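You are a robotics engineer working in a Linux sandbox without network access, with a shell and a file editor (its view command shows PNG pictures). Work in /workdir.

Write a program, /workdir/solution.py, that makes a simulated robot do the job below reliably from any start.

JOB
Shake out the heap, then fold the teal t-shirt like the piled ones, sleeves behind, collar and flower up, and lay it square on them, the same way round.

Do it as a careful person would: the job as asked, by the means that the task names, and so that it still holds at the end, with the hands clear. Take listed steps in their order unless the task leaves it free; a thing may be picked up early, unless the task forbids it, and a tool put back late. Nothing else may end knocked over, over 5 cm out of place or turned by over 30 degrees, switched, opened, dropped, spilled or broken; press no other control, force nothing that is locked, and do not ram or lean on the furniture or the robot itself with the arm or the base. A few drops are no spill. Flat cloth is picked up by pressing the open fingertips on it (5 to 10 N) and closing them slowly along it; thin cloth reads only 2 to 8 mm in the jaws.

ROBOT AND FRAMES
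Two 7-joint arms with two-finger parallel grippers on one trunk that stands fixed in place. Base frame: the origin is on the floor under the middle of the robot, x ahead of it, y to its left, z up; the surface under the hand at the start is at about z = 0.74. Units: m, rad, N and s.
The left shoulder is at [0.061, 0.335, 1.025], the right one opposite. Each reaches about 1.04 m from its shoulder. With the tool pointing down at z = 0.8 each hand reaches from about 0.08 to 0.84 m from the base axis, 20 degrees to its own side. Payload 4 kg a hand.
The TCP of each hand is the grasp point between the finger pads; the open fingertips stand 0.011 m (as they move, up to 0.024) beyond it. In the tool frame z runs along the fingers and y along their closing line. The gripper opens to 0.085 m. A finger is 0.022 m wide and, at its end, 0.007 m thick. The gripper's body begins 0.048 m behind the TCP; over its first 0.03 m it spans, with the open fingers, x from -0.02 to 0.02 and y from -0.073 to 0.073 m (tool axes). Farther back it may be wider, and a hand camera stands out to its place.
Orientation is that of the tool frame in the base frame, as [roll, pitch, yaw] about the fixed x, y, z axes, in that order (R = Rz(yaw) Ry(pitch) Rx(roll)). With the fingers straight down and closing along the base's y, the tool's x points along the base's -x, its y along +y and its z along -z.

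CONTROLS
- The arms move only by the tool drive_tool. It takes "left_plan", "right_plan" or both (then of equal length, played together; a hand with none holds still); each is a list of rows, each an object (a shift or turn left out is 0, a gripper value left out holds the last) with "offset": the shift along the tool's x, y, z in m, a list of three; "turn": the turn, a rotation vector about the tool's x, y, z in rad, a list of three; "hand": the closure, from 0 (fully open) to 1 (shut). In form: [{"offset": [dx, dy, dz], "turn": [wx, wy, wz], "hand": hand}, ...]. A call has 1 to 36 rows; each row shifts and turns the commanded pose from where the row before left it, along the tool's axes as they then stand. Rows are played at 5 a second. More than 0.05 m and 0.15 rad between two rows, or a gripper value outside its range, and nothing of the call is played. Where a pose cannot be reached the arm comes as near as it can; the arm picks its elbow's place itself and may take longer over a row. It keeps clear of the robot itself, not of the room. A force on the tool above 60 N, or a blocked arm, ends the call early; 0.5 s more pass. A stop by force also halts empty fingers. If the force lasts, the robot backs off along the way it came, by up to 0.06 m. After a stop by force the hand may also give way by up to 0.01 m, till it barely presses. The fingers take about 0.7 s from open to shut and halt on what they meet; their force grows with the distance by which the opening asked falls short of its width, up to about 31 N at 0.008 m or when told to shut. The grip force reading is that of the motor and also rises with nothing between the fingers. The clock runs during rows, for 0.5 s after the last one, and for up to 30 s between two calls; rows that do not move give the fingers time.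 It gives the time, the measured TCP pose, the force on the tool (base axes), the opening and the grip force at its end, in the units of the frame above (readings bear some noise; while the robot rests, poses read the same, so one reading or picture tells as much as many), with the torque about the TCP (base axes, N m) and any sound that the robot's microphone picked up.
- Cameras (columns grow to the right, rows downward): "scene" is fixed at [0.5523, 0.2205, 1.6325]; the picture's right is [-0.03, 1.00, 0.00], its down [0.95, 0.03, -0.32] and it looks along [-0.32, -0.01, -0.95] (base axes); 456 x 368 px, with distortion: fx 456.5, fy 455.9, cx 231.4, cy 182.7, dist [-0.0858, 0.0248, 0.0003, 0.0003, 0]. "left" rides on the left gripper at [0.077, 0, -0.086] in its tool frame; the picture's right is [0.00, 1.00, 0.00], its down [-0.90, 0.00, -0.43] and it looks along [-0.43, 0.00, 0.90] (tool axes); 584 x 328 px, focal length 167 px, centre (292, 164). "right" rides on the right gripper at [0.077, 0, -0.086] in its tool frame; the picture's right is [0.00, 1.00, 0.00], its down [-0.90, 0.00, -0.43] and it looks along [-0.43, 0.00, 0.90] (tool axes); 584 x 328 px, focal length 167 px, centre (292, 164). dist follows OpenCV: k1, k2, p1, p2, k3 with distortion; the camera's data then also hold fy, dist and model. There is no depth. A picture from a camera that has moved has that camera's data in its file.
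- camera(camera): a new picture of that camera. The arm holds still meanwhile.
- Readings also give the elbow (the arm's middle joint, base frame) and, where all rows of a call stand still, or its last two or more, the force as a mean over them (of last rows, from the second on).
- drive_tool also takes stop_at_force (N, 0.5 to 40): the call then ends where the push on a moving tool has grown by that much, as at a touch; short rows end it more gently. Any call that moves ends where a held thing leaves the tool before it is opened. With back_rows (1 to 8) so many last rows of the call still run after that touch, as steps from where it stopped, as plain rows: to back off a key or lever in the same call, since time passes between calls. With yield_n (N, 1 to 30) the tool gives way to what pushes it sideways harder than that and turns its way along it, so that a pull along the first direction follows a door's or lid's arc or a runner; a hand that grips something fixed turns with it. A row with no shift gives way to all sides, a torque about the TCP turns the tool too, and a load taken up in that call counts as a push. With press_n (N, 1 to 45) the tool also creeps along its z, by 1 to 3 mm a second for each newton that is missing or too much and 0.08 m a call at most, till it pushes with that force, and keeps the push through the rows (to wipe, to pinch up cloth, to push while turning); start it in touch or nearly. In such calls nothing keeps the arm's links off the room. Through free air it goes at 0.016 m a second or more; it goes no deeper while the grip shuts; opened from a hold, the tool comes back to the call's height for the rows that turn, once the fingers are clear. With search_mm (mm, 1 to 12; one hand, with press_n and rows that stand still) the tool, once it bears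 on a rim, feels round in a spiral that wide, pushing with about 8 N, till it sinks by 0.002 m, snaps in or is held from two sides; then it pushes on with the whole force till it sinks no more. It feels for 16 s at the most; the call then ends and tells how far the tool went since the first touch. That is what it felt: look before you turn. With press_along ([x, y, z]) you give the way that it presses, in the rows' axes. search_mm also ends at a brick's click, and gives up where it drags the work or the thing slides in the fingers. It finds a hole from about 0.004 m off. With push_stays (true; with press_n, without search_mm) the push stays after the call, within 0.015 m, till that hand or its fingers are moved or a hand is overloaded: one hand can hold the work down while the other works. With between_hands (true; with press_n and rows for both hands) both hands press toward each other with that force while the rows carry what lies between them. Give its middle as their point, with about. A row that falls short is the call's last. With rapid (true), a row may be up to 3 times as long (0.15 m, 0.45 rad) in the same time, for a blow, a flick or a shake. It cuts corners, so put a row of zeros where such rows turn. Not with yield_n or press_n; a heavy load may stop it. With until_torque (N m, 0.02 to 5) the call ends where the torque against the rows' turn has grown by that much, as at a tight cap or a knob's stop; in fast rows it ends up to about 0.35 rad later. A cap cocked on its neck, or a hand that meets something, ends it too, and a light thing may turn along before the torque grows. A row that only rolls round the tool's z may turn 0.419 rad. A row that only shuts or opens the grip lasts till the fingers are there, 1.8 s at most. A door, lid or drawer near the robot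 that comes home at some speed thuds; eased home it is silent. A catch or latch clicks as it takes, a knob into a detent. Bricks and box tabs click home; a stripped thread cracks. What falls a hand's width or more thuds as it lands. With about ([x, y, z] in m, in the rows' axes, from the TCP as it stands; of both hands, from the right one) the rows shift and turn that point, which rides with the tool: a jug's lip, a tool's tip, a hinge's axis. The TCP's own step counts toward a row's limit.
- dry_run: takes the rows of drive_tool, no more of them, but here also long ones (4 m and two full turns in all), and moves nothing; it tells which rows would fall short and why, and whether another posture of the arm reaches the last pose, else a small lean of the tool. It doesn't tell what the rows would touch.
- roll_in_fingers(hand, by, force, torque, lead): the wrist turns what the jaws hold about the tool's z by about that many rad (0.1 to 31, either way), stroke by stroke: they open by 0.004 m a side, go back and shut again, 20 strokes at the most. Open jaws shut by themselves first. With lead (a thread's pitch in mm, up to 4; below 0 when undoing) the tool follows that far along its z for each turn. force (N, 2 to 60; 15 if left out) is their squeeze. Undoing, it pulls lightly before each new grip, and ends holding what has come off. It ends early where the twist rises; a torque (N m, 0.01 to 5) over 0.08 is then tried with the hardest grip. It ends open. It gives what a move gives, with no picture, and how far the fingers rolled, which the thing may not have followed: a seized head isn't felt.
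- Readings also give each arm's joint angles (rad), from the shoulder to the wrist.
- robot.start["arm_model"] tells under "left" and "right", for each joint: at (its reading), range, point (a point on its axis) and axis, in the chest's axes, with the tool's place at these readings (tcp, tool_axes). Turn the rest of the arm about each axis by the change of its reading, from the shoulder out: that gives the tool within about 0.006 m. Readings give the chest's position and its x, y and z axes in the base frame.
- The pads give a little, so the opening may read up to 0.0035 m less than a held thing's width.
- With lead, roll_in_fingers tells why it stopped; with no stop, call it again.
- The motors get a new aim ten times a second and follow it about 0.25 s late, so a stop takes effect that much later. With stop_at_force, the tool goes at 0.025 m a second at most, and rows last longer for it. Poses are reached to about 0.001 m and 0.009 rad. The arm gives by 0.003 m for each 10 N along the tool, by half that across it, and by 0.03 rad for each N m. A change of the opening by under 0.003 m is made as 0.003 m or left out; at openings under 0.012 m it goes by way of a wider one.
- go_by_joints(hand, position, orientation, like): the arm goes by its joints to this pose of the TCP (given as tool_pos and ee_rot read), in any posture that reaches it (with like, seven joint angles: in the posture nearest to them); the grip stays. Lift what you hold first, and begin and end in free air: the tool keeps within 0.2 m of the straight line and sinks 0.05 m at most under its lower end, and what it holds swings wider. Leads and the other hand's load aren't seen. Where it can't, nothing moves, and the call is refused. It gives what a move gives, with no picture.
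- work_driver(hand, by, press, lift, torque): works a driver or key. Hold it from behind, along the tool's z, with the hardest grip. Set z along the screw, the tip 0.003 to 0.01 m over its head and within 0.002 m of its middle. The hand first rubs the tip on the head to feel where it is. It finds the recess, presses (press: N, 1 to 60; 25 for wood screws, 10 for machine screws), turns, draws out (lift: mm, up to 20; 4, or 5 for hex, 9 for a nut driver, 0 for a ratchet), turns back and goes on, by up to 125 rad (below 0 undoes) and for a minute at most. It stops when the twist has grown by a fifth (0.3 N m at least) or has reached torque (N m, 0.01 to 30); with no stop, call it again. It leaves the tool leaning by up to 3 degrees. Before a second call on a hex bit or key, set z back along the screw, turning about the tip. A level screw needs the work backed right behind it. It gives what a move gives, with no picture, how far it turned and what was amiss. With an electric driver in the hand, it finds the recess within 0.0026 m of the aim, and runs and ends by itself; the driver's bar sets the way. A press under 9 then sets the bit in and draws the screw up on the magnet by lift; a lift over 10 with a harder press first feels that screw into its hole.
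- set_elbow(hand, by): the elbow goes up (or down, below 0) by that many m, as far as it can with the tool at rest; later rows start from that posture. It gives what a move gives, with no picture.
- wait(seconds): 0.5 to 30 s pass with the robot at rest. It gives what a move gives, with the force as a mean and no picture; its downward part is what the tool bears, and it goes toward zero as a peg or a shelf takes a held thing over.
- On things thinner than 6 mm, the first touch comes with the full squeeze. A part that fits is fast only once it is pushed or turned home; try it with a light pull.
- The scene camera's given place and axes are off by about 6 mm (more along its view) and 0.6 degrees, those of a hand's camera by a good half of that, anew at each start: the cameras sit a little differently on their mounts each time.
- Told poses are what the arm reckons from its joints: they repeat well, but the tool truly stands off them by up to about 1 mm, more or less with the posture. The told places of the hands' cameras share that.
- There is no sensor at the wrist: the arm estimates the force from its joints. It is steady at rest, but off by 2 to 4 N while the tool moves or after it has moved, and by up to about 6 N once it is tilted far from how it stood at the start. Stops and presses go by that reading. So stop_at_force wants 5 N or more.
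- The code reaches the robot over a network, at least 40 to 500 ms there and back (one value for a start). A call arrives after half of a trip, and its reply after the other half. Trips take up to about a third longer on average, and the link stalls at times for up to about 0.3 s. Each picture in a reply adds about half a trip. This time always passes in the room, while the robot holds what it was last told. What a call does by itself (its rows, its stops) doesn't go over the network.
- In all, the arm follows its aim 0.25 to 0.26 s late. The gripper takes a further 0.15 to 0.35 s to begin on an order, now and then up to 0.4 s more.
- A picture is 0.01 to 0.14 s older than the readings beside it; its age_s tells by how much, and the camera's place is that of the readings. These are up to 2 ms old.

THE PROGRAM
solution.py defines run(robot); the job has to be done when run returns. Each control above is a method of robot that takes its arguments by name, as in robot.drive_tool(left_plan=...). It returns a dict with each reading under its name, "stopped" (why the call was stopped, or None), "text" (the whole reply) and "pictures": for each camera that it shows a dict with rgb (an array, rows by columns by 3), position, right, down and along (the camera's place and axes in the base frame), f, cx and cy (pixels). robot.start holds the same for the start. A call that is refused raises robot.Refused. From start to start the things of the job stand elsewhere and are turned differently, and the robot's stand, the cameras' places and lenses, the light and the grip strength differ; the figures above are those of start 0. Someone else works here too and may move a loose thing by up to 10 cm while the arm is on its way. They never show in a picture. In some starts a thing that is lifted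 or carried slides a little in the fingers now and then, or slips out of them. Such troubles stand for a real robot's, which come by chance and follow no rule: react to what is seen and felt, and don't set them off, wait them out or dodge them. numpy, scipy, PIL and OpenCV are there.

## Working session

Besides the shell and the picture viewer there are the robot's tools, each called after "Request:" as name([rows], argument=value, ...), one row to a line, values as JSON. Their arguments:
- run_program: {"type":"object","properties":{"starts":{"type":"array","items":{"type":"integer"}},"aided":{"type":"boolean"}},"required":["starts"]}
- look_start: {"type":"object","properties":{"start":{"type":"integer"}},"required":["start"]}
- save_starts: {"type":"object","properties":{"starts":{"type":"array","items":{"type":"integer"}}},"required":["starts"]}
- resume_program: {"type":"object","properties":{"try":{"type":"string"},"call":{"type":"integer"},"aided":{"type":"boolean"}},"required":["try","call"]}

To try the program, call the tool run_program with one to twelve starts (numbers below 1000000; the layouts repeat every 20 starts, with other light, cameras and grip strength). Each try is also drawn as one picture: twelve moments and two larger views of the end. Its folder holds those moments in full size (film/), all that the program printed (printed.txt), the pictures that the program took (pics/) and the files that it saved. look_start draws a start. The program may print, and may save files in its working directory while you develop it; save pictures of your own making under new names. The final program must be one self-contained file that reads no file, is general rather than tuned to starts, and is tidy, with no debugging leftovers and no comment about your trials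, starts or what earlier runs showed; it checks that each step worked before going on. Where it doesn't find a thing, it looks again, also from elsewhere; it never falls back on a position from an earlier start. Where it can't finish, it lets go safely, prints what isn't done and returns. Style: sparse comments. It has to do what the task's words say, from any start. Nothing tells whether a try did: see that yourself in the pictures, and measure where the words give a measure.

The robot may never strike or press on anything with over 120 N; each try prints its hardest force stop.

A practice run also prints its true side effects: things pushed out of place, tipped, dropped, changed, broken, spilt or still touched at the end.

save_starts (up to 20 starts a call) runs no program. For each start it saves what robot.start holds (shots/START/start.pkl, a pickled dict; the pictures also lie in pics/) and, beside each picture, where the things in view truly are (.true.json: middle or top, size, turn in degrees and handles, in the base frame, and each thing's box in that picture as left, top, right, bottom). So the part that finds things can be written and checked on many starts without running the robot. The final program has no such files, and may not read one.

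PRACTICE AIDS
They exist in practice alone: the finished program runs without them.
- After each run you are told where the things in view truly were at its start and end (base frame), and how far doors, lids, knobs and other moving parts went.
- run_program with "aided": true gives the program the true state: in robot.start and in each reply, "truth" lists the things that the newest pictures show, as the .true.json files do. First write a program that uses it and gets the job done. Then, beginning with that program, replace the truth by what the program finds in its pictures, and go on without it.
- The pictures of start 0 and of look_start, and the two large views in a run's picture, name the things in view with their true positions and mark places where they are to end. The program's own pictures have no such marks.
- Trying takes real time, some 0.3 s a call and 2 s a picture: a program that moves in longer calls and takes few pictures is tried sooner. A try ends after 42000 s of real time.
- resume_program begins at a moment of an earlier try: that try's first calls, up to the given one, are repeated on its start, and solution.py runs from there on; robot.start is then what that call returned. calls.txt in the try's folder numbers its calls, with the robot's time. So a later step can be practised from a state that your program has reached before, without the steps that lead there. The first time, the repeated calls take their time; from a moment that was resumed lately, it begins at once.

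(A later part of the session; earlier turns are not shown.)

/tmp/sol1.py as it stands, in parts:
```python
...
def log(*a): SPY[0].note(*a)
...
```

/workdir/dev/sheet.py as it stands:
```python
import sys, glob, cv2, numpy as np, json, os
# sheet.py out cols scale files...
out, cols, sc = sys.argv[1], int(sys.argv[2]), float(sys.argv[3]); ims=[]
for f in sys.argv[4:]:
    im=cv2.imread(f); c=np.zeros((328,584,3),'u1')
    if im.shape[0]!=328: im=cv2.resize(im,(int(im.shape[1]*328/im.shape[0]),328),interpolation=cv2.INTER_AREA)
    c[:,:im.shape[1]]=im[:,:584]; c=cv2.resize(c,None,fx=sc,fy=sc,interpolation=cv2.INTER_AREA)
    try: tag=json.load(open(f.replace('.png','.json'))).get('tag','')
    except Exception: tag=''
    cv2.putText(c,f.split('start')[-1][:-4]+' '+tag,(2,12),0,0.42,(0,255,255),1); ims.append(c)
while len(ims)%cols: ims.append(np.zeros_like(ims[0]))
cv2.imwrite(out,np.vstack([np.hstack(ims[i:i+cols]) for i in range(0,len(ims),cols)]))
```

```bash
cd /workdir; for s in 2 4 5 8 12 13; do echo "== $s"; grep -E '^#|STOP|\|\||set_elbow' runs/009_start$s/log.txt | grep -vE '^# (drift|pile seen|options|stretched)|as much as was asked' | cut -c1-210; tail -4 runs/009_start$s/log.txt | grep -E '^[0-9]' | cut -c1-40|tail -1; done; python3 dev/fin.py /tmp/fin.png runs/009_start{2,5,12,13}
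```

```text
== 2
# pile [0.445, -0.306] 4.336 0.226 0.19 0.043
# body 0.887 0.147 0.199 316.322 [0.365, 0.368]
27 t=61.7 rt=947 [shake_out/spread/let_go] set_elbow hand=left by=0.04 || left hand out of reach, approached as far as the arm can: row 1
# body 0.837 0.395 0.322 221.45 [0.475, 0.339]
# body 0.97 0.311 0.326 175.967 [0.6, 0.2]
# petals 0 0 0 0.326 True
# hem face up left near
# body 0.984 0.318 0.398 91.339 [0.527, 0.051]
# petals 0 0 0 0.398 False
# ready? 0.398 0.31 0.008
# hem face down left far
# body 0.987 0.319 0.433 95.929 [0.533, 0.012]
# petals 0 0 0 0.433 False
# ready? 0.433 0.317 0.005
# side -1 {left: [0.353, -0.163], right: [0.021, -0.141]} {left: [-0.096, -0.01], right: [-0.059, -0.006]}
# folded 0.977 0.258 0.426 98.052 [0.526, 0.015] [0.26, 0.259, 0.26, 0.257, 0.254, 0.255, 0.255, 0.249, 0.277, 0.283, 0.294, 0.29, 0.253]
# side 1 {left: [0.344, 0.14], right: [0.023, 0.114]} {left: [0.114, 0.016], right: [0.084, 0.012]}
# folded 0.958 0.184 0.427 99.449 [0.548, 0.018] [0.182, 0.183, 0.187, 0.185, 0.188, 0.185, 0.187, 0.188, 0.187, 0.189, 0.191, 0.192, 0.195]
# folded 0.964 0.186 0.239 97.0 [0.514, 0.188] [0.189, 0.183, 0.186, 0.184, 0.189, 0.19, 0.19]
# pile [0.445, -0.306] 4.403 0.226 0.188 0.043
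# placed -0.119 0.124 -0.1 0.092 0.011 0.027 -0.004
# END None
158 t=304.7 rt=4538 [go_by_joints] go_by
== 4
# pile [0.462, -0.196] 4.583 0.224 0.188 0.045
# body 0.897 0.147 0.198 316.541 [0.362, 0.373]
# body 0.858 0.437 0.283 9.913 [0.272, 0.221]
# body 0.978 0.315 0.317 182.531 [0.582, 0.237]
# petals 0 0 0 0.317 True
# hem face up left near
# body 0.964 0.305 0.387 88.95 [0.527, 0.078]
# petals 0 0 0 0.387 False
# ready? 0.387 0.298 0.008
# hem face down left far
# body 0.92 0.366 0.371 15.217 [0.33, 0.166]
# body 0.883 0.311 0.275 190.102 [0.535, 0.288]
# body 0.936 0.272 0.43 95.962 [0.419, 0.036]
# body 0.849 0.342 0.274 164.267 [0.53, 0.242]
# body 0.974 0.313 0.311 178.748 [0.576, 0.241]
# petals 0 0 0 0.311 True
# hem face up left near
# body 0.964 0.301 0.383 86.705 [0.526, 0.077]
# petals 0 0 0 0.383 False
# ready? 0.383 0.299 0.007
# hem face down left far
# ENOUGH
183 t=393.6 rt=7128 [lay_by_hem/pinch] d
== 5
# pile [0.459, -0.135] -13.338 0.226 0.189 0.036
# body 0.874 0.148 0.214 306.089 [0.38, 0.406]
28 t=76.9 rt=1086 [shake_out/spread/let_go] set_elbow hand=left by=0.04 || left hand out of reach, approached as far as the arm can: row 1
# body 0.982 0.316 0.314 183.926 [0.577, 0.311]
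# petals 0 0 0 0.314 True
# hem face up left near
# body 0.979 0.309 0.41 90.359 [0.537, 0.064]
# petals 0 0 0 0.41 False
# ready? 0.41 0.306 0.006
# hem face down left far
# body 0.984 0.318 0.424 93.925 [0.529, 0.082]
# petals 0 0 0 0.424 False
# ready? 0.424 0.312 0.01
# side -1 {left: [0.354, -0.161], right: [0.021, -0.141]} {left: [-0.094, -0.006], right: [-0.062, -0.004]}
# folded 0.973 0.259 0.422 93.104 [0.518, 0.082] [0.258, 0.255, 0.259, 0.263, 0.262, 0.263, 0.26, 0.278, 0.308, 0.321, 0.313, 0.279, 0.232]
# side 1 {left: [0.303, 0.167], right: [0.019, 0.107]} {left: [0.18, 0.01], right: [0.075, 0.004]}
# folded 0.96 0.196 0.419 93.318 [0.542, 0.084] [0.194, 0.194, 0.197, 0.199, 0.197, 0.197, 0.2, 0.201, 0.197, 0.199, 0.201, 0.195, 0.188]
# folded 0.965 0.2 0.239 91.099 [0.528, 0.252] [0.204, 0.2, 0.196, 0.198, 0.2, 0.192, 0.188]
# pile [0.459, -0.135] -12.809 0.226 0.187 0.036
# placed -0.125 0.118 -0.1 0.111 0.017 0.018 0.009
# END None
141 t=317.9 rt=5243 [go_by_joints] go_by
== 8
# pile [0.407, -0.191] 2.342 0.224 0.19 0.046
# body 0.887 0.15 0.207 136.886 [0.505, 0.276]
# body 0.847 0.376 0.302 215.38 [0.466, 0.37]
# body 0.951 0.308 0.299 178.686 [0.562, 0.234]
# petals 0 0 0 0.299 True
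# hem face up left near
# body 0.96 0.379 0.392 1.755 [0.378, 0.233]
# body 0.77 0.32 0.415 108.399 [0.403, 0.101]
# body 0.911 0.284 0.307 178.092 [0.566, 0.201]
115 t=258.8 rt=5102 [next_corners/spread/let_go] set_elbow hand=left by=0.04 || left hand out of reach, approached as far as the arm can: row 1
# body 0.794 0.073 0.46 278.2 [0.299, 0.502]
126 t=277.4 rt=5281 [next_corners/spread] set_elbow hand=left by=0.04 || left hand out of reach, approached as far as the arm can: row 1
# body 0.78 0.195 0.375 109.362 [0.378, 0.085]
# body 0.827 0.11 0.361 286.632 [0.3, 0.426]
160 t=357.4 rt=6935 [next_corners/spread] set_elbow hand=left by=0.04 || left hand out of reach, approached as far as the arm can: row 1
# ENOUGH
161 t=361.8 rt=7063 [next_corners/spread
== 12
# pile [0.446, -0.168] -7.948 0.223 0.187 0.05
# body 0.853 0.158 0.226 306.944 [0.367, 0.399]
# body 0.977 0.32 0.314 178.23 [0.578, 0.272]
# petals 0 0 0 0.314 True
# hem face up left near
# body 0.987 0.315 0.423 91.735 [0.541, 0.047]
# petals 0 0 0 0.423 False
# ready? 0.423 0.311 0.008
# side -1 {left: [0.329, -0.199], right: [0.019, -0.14]} {left: [-0.17, -0.005], right: [-0.061, -0.002]}
# folded 0.982 0.261 0.416 92.987 [0.528, 0.048] [0.259, 0.259, 0.263, 0.262, 0.261, 0.259, 0.261, 0.259, 0.297, 0.304, 0.318, 0.263, 0.21]
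# side 1 {left: [0.339, 0.163], right: [0.024, 0.115]} {left: [0.177, 0.009], right: [0.094, 0.005]}
# folded 0.955 0.198 0.415 91.358 [0.546, 0.046] [0.19, 0.196, 0.2, 0.202, 0.202, 0.202, 0.2, 0.202, 0.2, 0.196, 0.196, 0.198, 0.184]
# folded 0.964 0.203 0.234 90.943 [0.54, 0.219] [0.208, 0.204, 0.204, 0.204, 0.194, 0.194, 0.174]
# pile [0.446, -0.168] -7.623 0.224 0.187 0.05
# placed -0.134 0.117 -0.09 0.117 0.023 0.017 0.002
# check failed the shirt lies askew on the pile
# END None
118 t=229.1 rt=3725 [go_by_joints] go_by
== 13
# pile [0.468, -0.167] -0.309 0.226 0.188 0.043
# body 0.891 0.149 0.206 138.049 [0.503, 0.275]
# body 0.805 0.313 0.411 112.158 [0.397, 0.065]
# body 0.926 0.328 0.341 354.279 [0.258, 0.156]
# body 0.99 0.32 0.325 178.618 [0.591, 0.202]
# petals 0 0 0 0.325 True
# hem face up left near
# body 0.98 0.313 0.433 90.987 [0.531, 0.028]
# petals 0 0 0 0.433 False
# ready? 0.433 0.312 0.002
# side -1 {left: [0.342, -0.214], right: [0.023, -0.141]} {left: [-0.199, -0.003], right: [-0.062, -0.001]}
# folded 0.971 0.252 0.43 89.717 [0.516, 0.028] [0.25, 0.248, 0.254, 0.254, 0.254, 0.256, 0.258, 0.262, 0.296, 0.306, 0.32, 0.272, 0.232]
# side 1 {left: [0.333, 0.171], right: [0.019, 0.104]} {left: [0.18, -0.001], right: [0.064, -0.0]}
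# folded 0.964 0.195 0.429 89.591 [0.533, 0.025] [0.192, 0.192, 0.196, 0.198, 0.198, 0.198, 0.2, 0.198, 0.196, 0.198, 0.198, 0.194, 0.188]
# folded 0.966 0.201 0.235 88.514 [0.531, 0.197] [0.204, 0.202, 0.2, 0.202, 0.198, 0.192, 0.186]
# pile [0.467, -0.166] -0.716 0.224 0.186 0.043
# placed -0.123 0.12 -0.098 0.122 0.029 0.019 0.014
# check failed the shirt lies askew on the pile
# END None
151 t=370.9 rt=6328 [go_by_joints] go_by
```

View /tmp/fin.png

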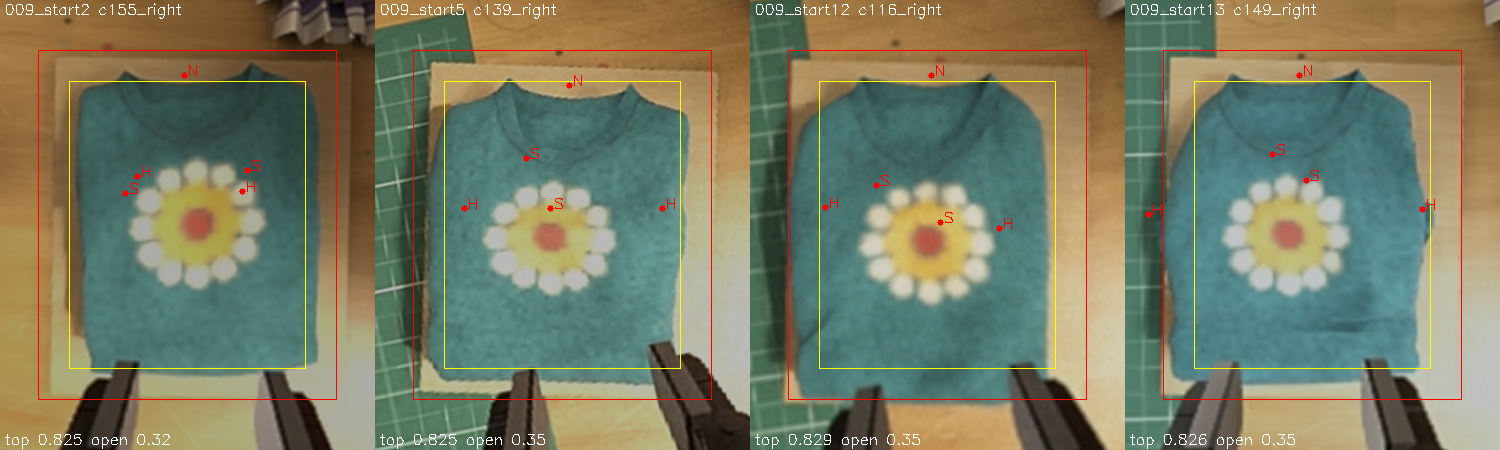

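```bash
cd /workdir && cat > dev/sl.sh <<'EOF'
#!/bin/bash
# sl.sh out cols res skip dirs...: the left camera's survey views of each run, one after the other
out=$1; cols=$2; res=$3; last=$4; shift 4
files=""
for d in "$@"; do
 files="$files $(grep -E "camera left" $d/log.txt | grep -E "\[.*survey\]" | awk -v d=$d '{printf "%s/c%03d_left.png\n", d, $1}' | tail -n $last)"
done
BOX=${BOX:-"(0.24,0.8,-0.03,0.58)"} python3 /workdir/dev/om.py $out $cols $res $files
EOF
chmod +x dev/sl.sh; dev/sl.sh /tmp/a.png 5 0.0016 5 runs/009_start{2,5,12,13}
```

```text
(no output)
```

View /tmp/a.png

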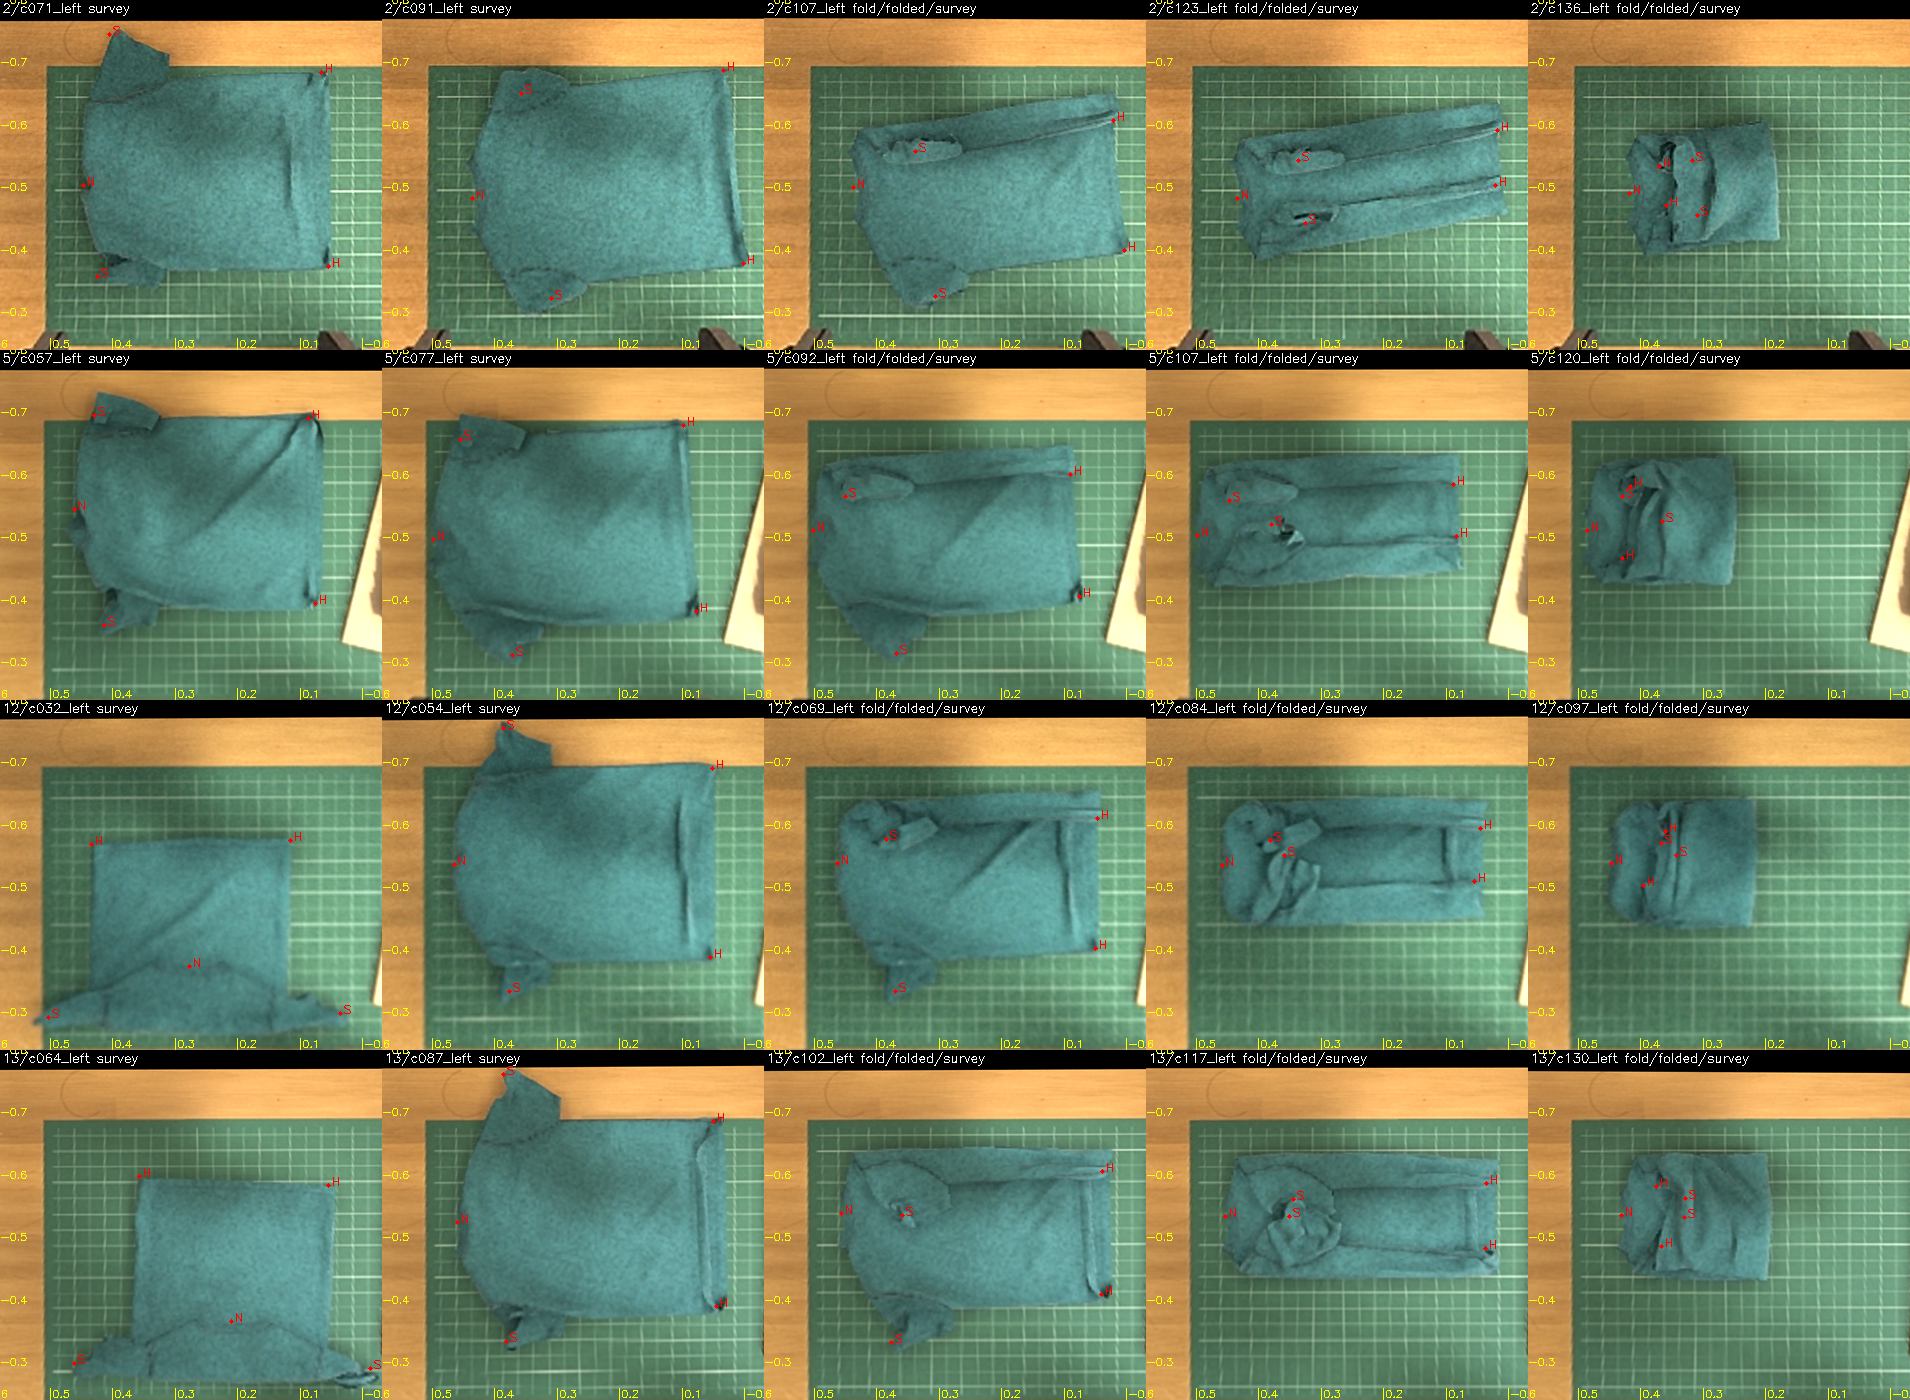

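```bash
cd /workdir && for s in 13 12 2; do echo == $s; sed -n '/place\/pinch\] drive/,$p' runs/009_start$s/log.txt | grep -E "camera (scene|right)|drive_tool|^      " | grep -v "drift" | cut -c1-215 | sed 's/ rt=[0-9]*//; s/ q=.*//' | head -32; done; python3 dev/sheet.py /tmp/a.png 4 1 $(for s in 13 12 2; do grep -E "\[place\] camera" runs/009_start$s/log.txt | awk -v d=runs/009_start$s '{for(i=1;i<=NF;i++) if($i=="camera") printf "%s/c%03d_%s.png\n", d, $1, $(i+1)}'; done)
```

```text
== 13
134 t=330.6 [place/pinch] drive_tool left_plan=7 right_plan=7 rapid=True
      l p=[0.614, 0.213, 0.874] err=[-1, -1, -2],0.01 F=[-0.7, 1.3, -0.8] w=0.0463 g=0.0
      r p=[0.447, 0.212, 0.879] err=[0, 0, 2],0.01 F=[-0.5, 0.2, 1.9] w=0.0463 g=0.0
137 t=341.4 [place/pinch] drive_tool left_plan=8 right_plan=8
      l p=[0.61, 0.214, 0.774] err=[-1, 0, 1],0.01 F=[0.1, 2.1, 3.6] w=0.0065 g=31.5
      r p=[0.45, 0.218, 0.774] err=[-1, 0, 1],0.01 F=[-0.4, 0.6, 1.4] w=0.0077 g=20.5
139 t=341.4 [place/pinch] camera right own=[[0.588, 0.359, 0.755], [0.485, 0.358, 0.766], [0.564, 0.32, 0.76], [0.533, 0.322, 0.758]] neck=[0.535, 0.424, 0.742] open=0.29 top=0.785
140 t=348.2 [place] drive_tool left_plan=22 right_plan=22
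      l p=[0.619, -0.087, 1.068] err=[0, 0, -1],0.00 F=[-0.5, 0.4, -2.3] w=0.0055 g=29.6
      r p=[0.618, -0.246, 1.069] err=[1, 1, 0],0.01 F=[1.3, -0.3, -1.5] w=0.0072 g=19.1
141 t=348.2 [place] camera scene own=[[0.601, -0.066, 0.892], [0.603, -0.23, 0.894], [0.605, -0.16, 0.891], [0.621, -0.148, 0.88]] neck=[0.633, -0.173, 0.812] open=0.11 top=1.066
142 t=348.2 [place] camera right own=[[0.603, -0.065, 0.891], [0.601, -0.23, 0.894], [0.603, -0.159, 0.891], [0.621, -0.147, 0.879]] neck=[0.63, -0.171, 0.811] open=0.1 top=1.066
143 t=353.0 [place] drive_tool left_plan=12 right_plan=12
      l p=[0.366, -0.085, 0.826] err=[0, -1, 3],0.00 F=[3.4, -0.3, 3.5] w=0.006 g=30.3
      r p=[0.366, -0.244, 0.826] err=[2, 0, 3],0.01 F=[3.2, 0.5, 4.2] w=0.0072 g=19.2
144 t=353.0 [place] camera scene own=[[0.479, -0.04, 0.751], [0.476, -0.259, 0.809], [0.504, -0.167, 0.798], [0.524, -0.14, 0.797]] neck=[0.588, -0.162, 0.792] open=0.34 top=0.826
145 t=353.0 [place] camera right own=[[0.479, -0.039, 0.751], [0.476, -0.259, 0.809], [0.504, -0.167, 0.798], [0.524, -0.14, 0.797]] neck=[0.588, -0.162, 0.792] open=0.33 top=0.826
146 t=357.5 [place/let_go] drive_tool left_plan=3 right_plan=3
      l p=[0.365, -0.071, 0.881] err=[-1, 0, -1],0.01 F=[0.8, 1.9, -1.7] w=0.0355 g=0.0
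      r p=[0.365, -0.257, 0.883] err=[1, 1, 1],0.00 F=[0.7, -0.8, -1.4] w=0.0365 g=0.0
147 t=360.1 [place] drive_tool left_plan=7 right_plan=7 rapid=True
      l p=[0.465, 0.29, 1.164] err=[0, 0, 0],0.01 F=[-0.9, 1.0, -1.5] w=0.036 g=0.0
      r p=[0.365, -0.307, 0.983] err=[2, 1, 1],0.00 F=[0.6, -0.4, -1.4] w=0.0365 g=0.1
148 t=364.1 [check_pile/look_over] drive_tool right_plan=7 rapid=True
      r p=[0.397, -0.166, 1.041] err=[1, 0, 1],0.01 F=[0.6, -0.3, 0.1] w=0.0365 g=0.1
149 t=364.1 [check_pile/look_over] camera right own=[[0.479, -0.039, 0.751], [0.479, -0.258, 0.808], [0.504, -0.166, 0.797], [0.525, -0.139, 0.796]] neck=[0.588, -0.162, 0.791] open=0.35 top=0.826
150 t=367.1 [] drive_tool left_plan=4 right_plan=4 rapid=True
      l p=[0.466, 0.29, 1.164] err=[1, -1, 0],0.01 F=[-0.1, -0.8, 0.2] w=0.0852 g=0.1
      r p=[0.431, -0.08, 1.04] err=[1, 0, 0],0.00 F=[1.2, -0.1, -0.7] w=0.0852 g=0.0
      l p=[0.465, 0.289, 1.165] F=[-0.6, 0.5, -2.0] w=0.0852 g=0.0
== 12
101 t=195.4 [place/pinch] drive_tool left_plan=7 right_plan=7 rapid=True
      l p=[0.624, 0.235, 0.877] err=[-1, 1, 1],0.01 F=[-0.3, 0.0, -2.2] w=0.0463 g=0.0
      r p=[0.454, 0.236, 0.878] err=[0, 0, 2],0.01 F=[0.7, 0.4, 0.8] w=0.0463 g=0.1
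104 t=204.4 [place/pinch] drive_tool left_plan=8 right_plan=8
      l p=[0.618, 0.236, 0.776] err=[0, 2, 2],0.01 F=[0.4, 0.2, 3.7] w=0.0075 g=21.7
      r p=[0.45, 0.24, 0.776] err=[0, 0, 3],0.00 F=[-0.2, 0.7, 0.5] w=0.0073 g=18.3
106 t=204.4 [place/pinch] camera right own=[[0.592, 0.364, 0.782], [0.502, 0.383, 0.759], [0.553, 0.337, 0.755], [0.574, 0.361, 0.763]] neck=[0.543, 0.443, 0.745] open=0.28 top=0.785
107 t=210.8 [place] drive_tool left_plan=23 right_plan=23
      l p=[0.607, -0.105, 1.073] err=[-1, 0, -1],0.01 F=[-1.1, -1.4, -0.6] w=0.0068 g=19.3
      r p=[0.586, -0.271, 1.075] err=[0, 1, 1],0.00 F=[1.0, 0.0, -0.8] w=0.0068 g=16.8
108 t=210.8 [place] camera scene own=[[0.589, -0.12, 0.904], [0.581, -0.216, 0.915], [0.576, -0.179, 0.922], [0.577, -0.151, 0.893]] neck=[0.606, -0.194, 0.812] open=0.09 top=1.077
109 t=210.8 [place] camera right own=[[0.586, -0.12, 0.905], [0.579, -0.217, 0.915], [0.575, -0.18, 0.922], [0.574, -0.152, 0.894]] neck=[0.606, -0.195, 0.812] open=0.09 top=1.077
110 t=214.4 [place] drive_tool left_plan=12 right_plan=12
      l p=[0.357, -0.069, 0.83] err=[-1, 3, 0],0.00 F=[2.3, -0.9, 1.7] w=0.0073 g=19.9
      r p=[0.335, -0.237, 0.832] err=[0, 2, 2],0.00 F=[3.3, -0.4, 0.4] w=0.0068 g=16.4
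111 t=214.4 [place] camera scene own=[[0.475, -0.087, 0.794], [0.437, -0.223, 0.808], [0.451, -0.177, 0.801], [0.488, -0.13, 0.797]] neck=[0.568, -0.186, 0.792] open=0.32 top=0.835
112 t=214.4 [place] camera right own=[[0.475, -0.087, 0.794], [0.437, -0.223, 0.808], [0.451, -0.177, 0.801], [0.488, -0.13, 0.797]] neck=[0.568, -0.186, 0.792] open=0.32 top=0.835
113 t=217.3 [place/let_go] drive_tool left_plan=3 right_plan=3
      l p=[0.358, -0.057, 0.886] err=[-1, 2, -3],0.00 F=[-0.3, 0.1, -0.6] w=0.0359 g=0.0
      r p=[0.334, -0.251, 0.889] err=[1, 0, 0],0.00 F=[1.5, 1.4, 0.2] w=0.0359 g=0.1
114 t=220.2 [place] drive_tool left_plan=7 right_plan=7 rapid=True
      l p=[0.466, 0.289, 1.164] err=[1, -1, -1],0.01 F=[-0.9, 0.2, -1.2] w=0.0359 g=0.0
      r p=[0.334, -0.302, 0.989] err=[0, 0, 0],0.00 F=[1.7, 0.8, 0.6] w=0.0359 g=0.1
115 t=223.0 [check_pile/look_over] drive_tool right_plan=7 rapid=True
      r p=[0.377, -0.169, 1.04] err=[1, 0, 0],0.01 F=[0.4, 0.0, -0.1] w=0.0359 g=0.2
116 t=223.0 [check_pile/look_over] camera right own=[[0.476, -0.087, 0.793], [0.44, -0.223, 0.806], [0.452, -0.177, 0.801], [0.488, -0.13, 0.797]] neck=[0.569, -0.186, 0.792] open=0.35 top=0.829
117 t=225.9 [] drive_tool left_plan=4 right_plan=4 rapid=True
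      l p=[0.465, 0.29, 1.166] err=[0, -1, 1],0.01 F=[-0.1, -1.8, -0.4] w=0.0853 g=0.1
      r p=[0.43, -0.08, 1.04] err=[0, 0, 0],0.00 F=[1.5, -0.4, -0.1] w=0.0848 g=0.1
      l p=[0.465, 0.289, 1.165] F=[0.5, -1.4, -0.1] w=0.0853 g=0.1
== 2
140 t=268.3 [place/pinch] drive_tool left_plan=6 right_plan=6 rapid=True
      l p=[0.588, 0.207, 0.877] err=[0, -1, 1],0.00 F=[-0.9, 0.9, -0.1] w=0.0464 g=0.1
      r p=[0.437, 0.193, 0.879] err=[1, 0, 3],0.01 F=[0.5, -1.6, -1.7] w=0.0464 g=0.0
143 t=273.6 [place/pinch] drive_tool left_plan=8 right_plan=8
      l p=[0.589, 0.207, 0.774] err=[1, -1, 1],0.00 F=[-0.5, -1.4, 0.4] w=0.0072 g=13.4
      r p=[0.431, 0.194, 0.775] err=[1, 1, 2],0.01 F=[0.3, -0.4, -0.2] w=0.0072 g=13.0
145 t=273.6 [place/pinch] camera right own=[[0.541, 0.361, 0.766], [0.47, 0.348, 0.767], [0.457, 0.303, 0.76], [0.55, 0.308, 0.755]] neck=[0.498, 0.411, 0.742] open=0.29 top=0.79
146 t=279.8 [place] drive_tool left_plan=25 right_plan=25
      l p=[0.59, -0.217, 1.072] err=[-1, -2, 0],0.01 F=[0.7, 1.2, 1.0] w=0.0068 g=12.6
      r p=[0.602, -0.374, 1.072] err=[-2, -1, -1],0.01 F=[2.6, -2.4, -1.2] w=0.0064 g=11.0
147 t=279.8 [place] camera scene own=[[0.572, -0.26, 0.893], [0.572, -0.334, 0.894], [0.575, -0.348, 0.894], [0.599, -0.244, 0.915]] neck=[0.614, -0.293, 0.818] open=0.09 top=1.07
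148 t=279.8 [place] camera right own=[[0.565, -0.254, 0.895], [0.57, -0.333, 0.894], [0.575, -0.347, 0.893], [0.596, -0.241, 0.916]] neck=[0.623, -0.291, 0.818] open=0.09 top=1.07
149 t=283.1 [place] drive_tool left_plan=12 right_plan=12
      l p=[0.338, -0.236, 0.827] err=[2, -1, 4],0.01 F=[1.1, 1.5, 4.5] w=0.0068 g=13.0
      r p=[0.348, -0.392, 0.824] err=[0, 1, 1],0.01 F=[5.1, -1.6, 3.6] w=0.0068 g=12.5
150 t=283.1 [place] camera scene own=[[0.481, -0.258, 0.794], [0.473, -0.343, 0.798], [0.492, -0.346, 0.791], [0.466, -0.25, 0.803]] neck=[0.564, -0.289, 0.789] open=0.31 top=0.824
151 t=283.1 [place] camera right own=[[0.481, -0.258, 0.794], [0.473, -0.343, 0.798], [0.492, -0.346, 0.791], [0.466, -0.25, 0.803]] neck=[0.564, -0.289, 0.789] open=0.31 top=0.825
152 t=286.2 [place/let_go] drive_tool left_plan=3 right_plan=3
      l p=[0.334, -0.222, 0.882] err=[0, 0, 0],0.00 F=[-0.6, 0.0, 0.2] w=0.036 g=0.1
      r p=[0.347, -0.405, 0.881] err=[-2, 1, -1],0.00 F=[0.8, -0.8, -1.4] w=0.0356 g=0.1
153 t=289.4 [place] drive_tool left_plan=9 right_plan=9 rapid=True
      l p=[0.466, 0.288, 1.165] err=[1, -2, 0],0.00 F=[0.4, 1.6, 0.8] w=0.036 g=0.0
      r p=[0.347, -0.455, 0.98] err=[-2, 1, -1],0.01 F=[0.1, -1.5, 1.1] w=0.0356 g=0.0
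154 t=291.8 [check_pile/look_over] drive_tool right_plan=7 rapid=True
      r p=[0.374, -0.305, 1.039] err=[-2, 1, -1],0.01 F=[1.5, -0.4, 1.1] w=0.0356 g=0.1
155 t=291.8 [check_pile/look_over] camera right own=[[0.481, -0.258, 0.794], [0.475, -0.343, 0.798], [0.492, -0.346, 0.791], [0.467, -0.25, 0.803]] neck=[0.564, -0.29, 0.788] open=0.32 top=0.825
156 t=294.6 [] drive_tool left_plan=5 right_plan=5 rapid=True
      l p=[0.466, 0.289, 1.165] err=[1, -1, 0],0.00 F=[-1.6, 1.3, -0.6] w=0.0852 g=0.1
      r p=[0.429, -0.08, 1.041] err=[-1, 0, 1],0.01 F=[1.4, -1.1, -2.0] w=0.0852 g=0.2
      l p=[0.465, 0.29, 1.165] F=[0.0, -0.1, 1.2] w=0.0852 g=0.0
      r p=[0.43, -0.081, 1.041] F=[0.4, -1.7, 0.2] w=0.0852 g=0.2
```

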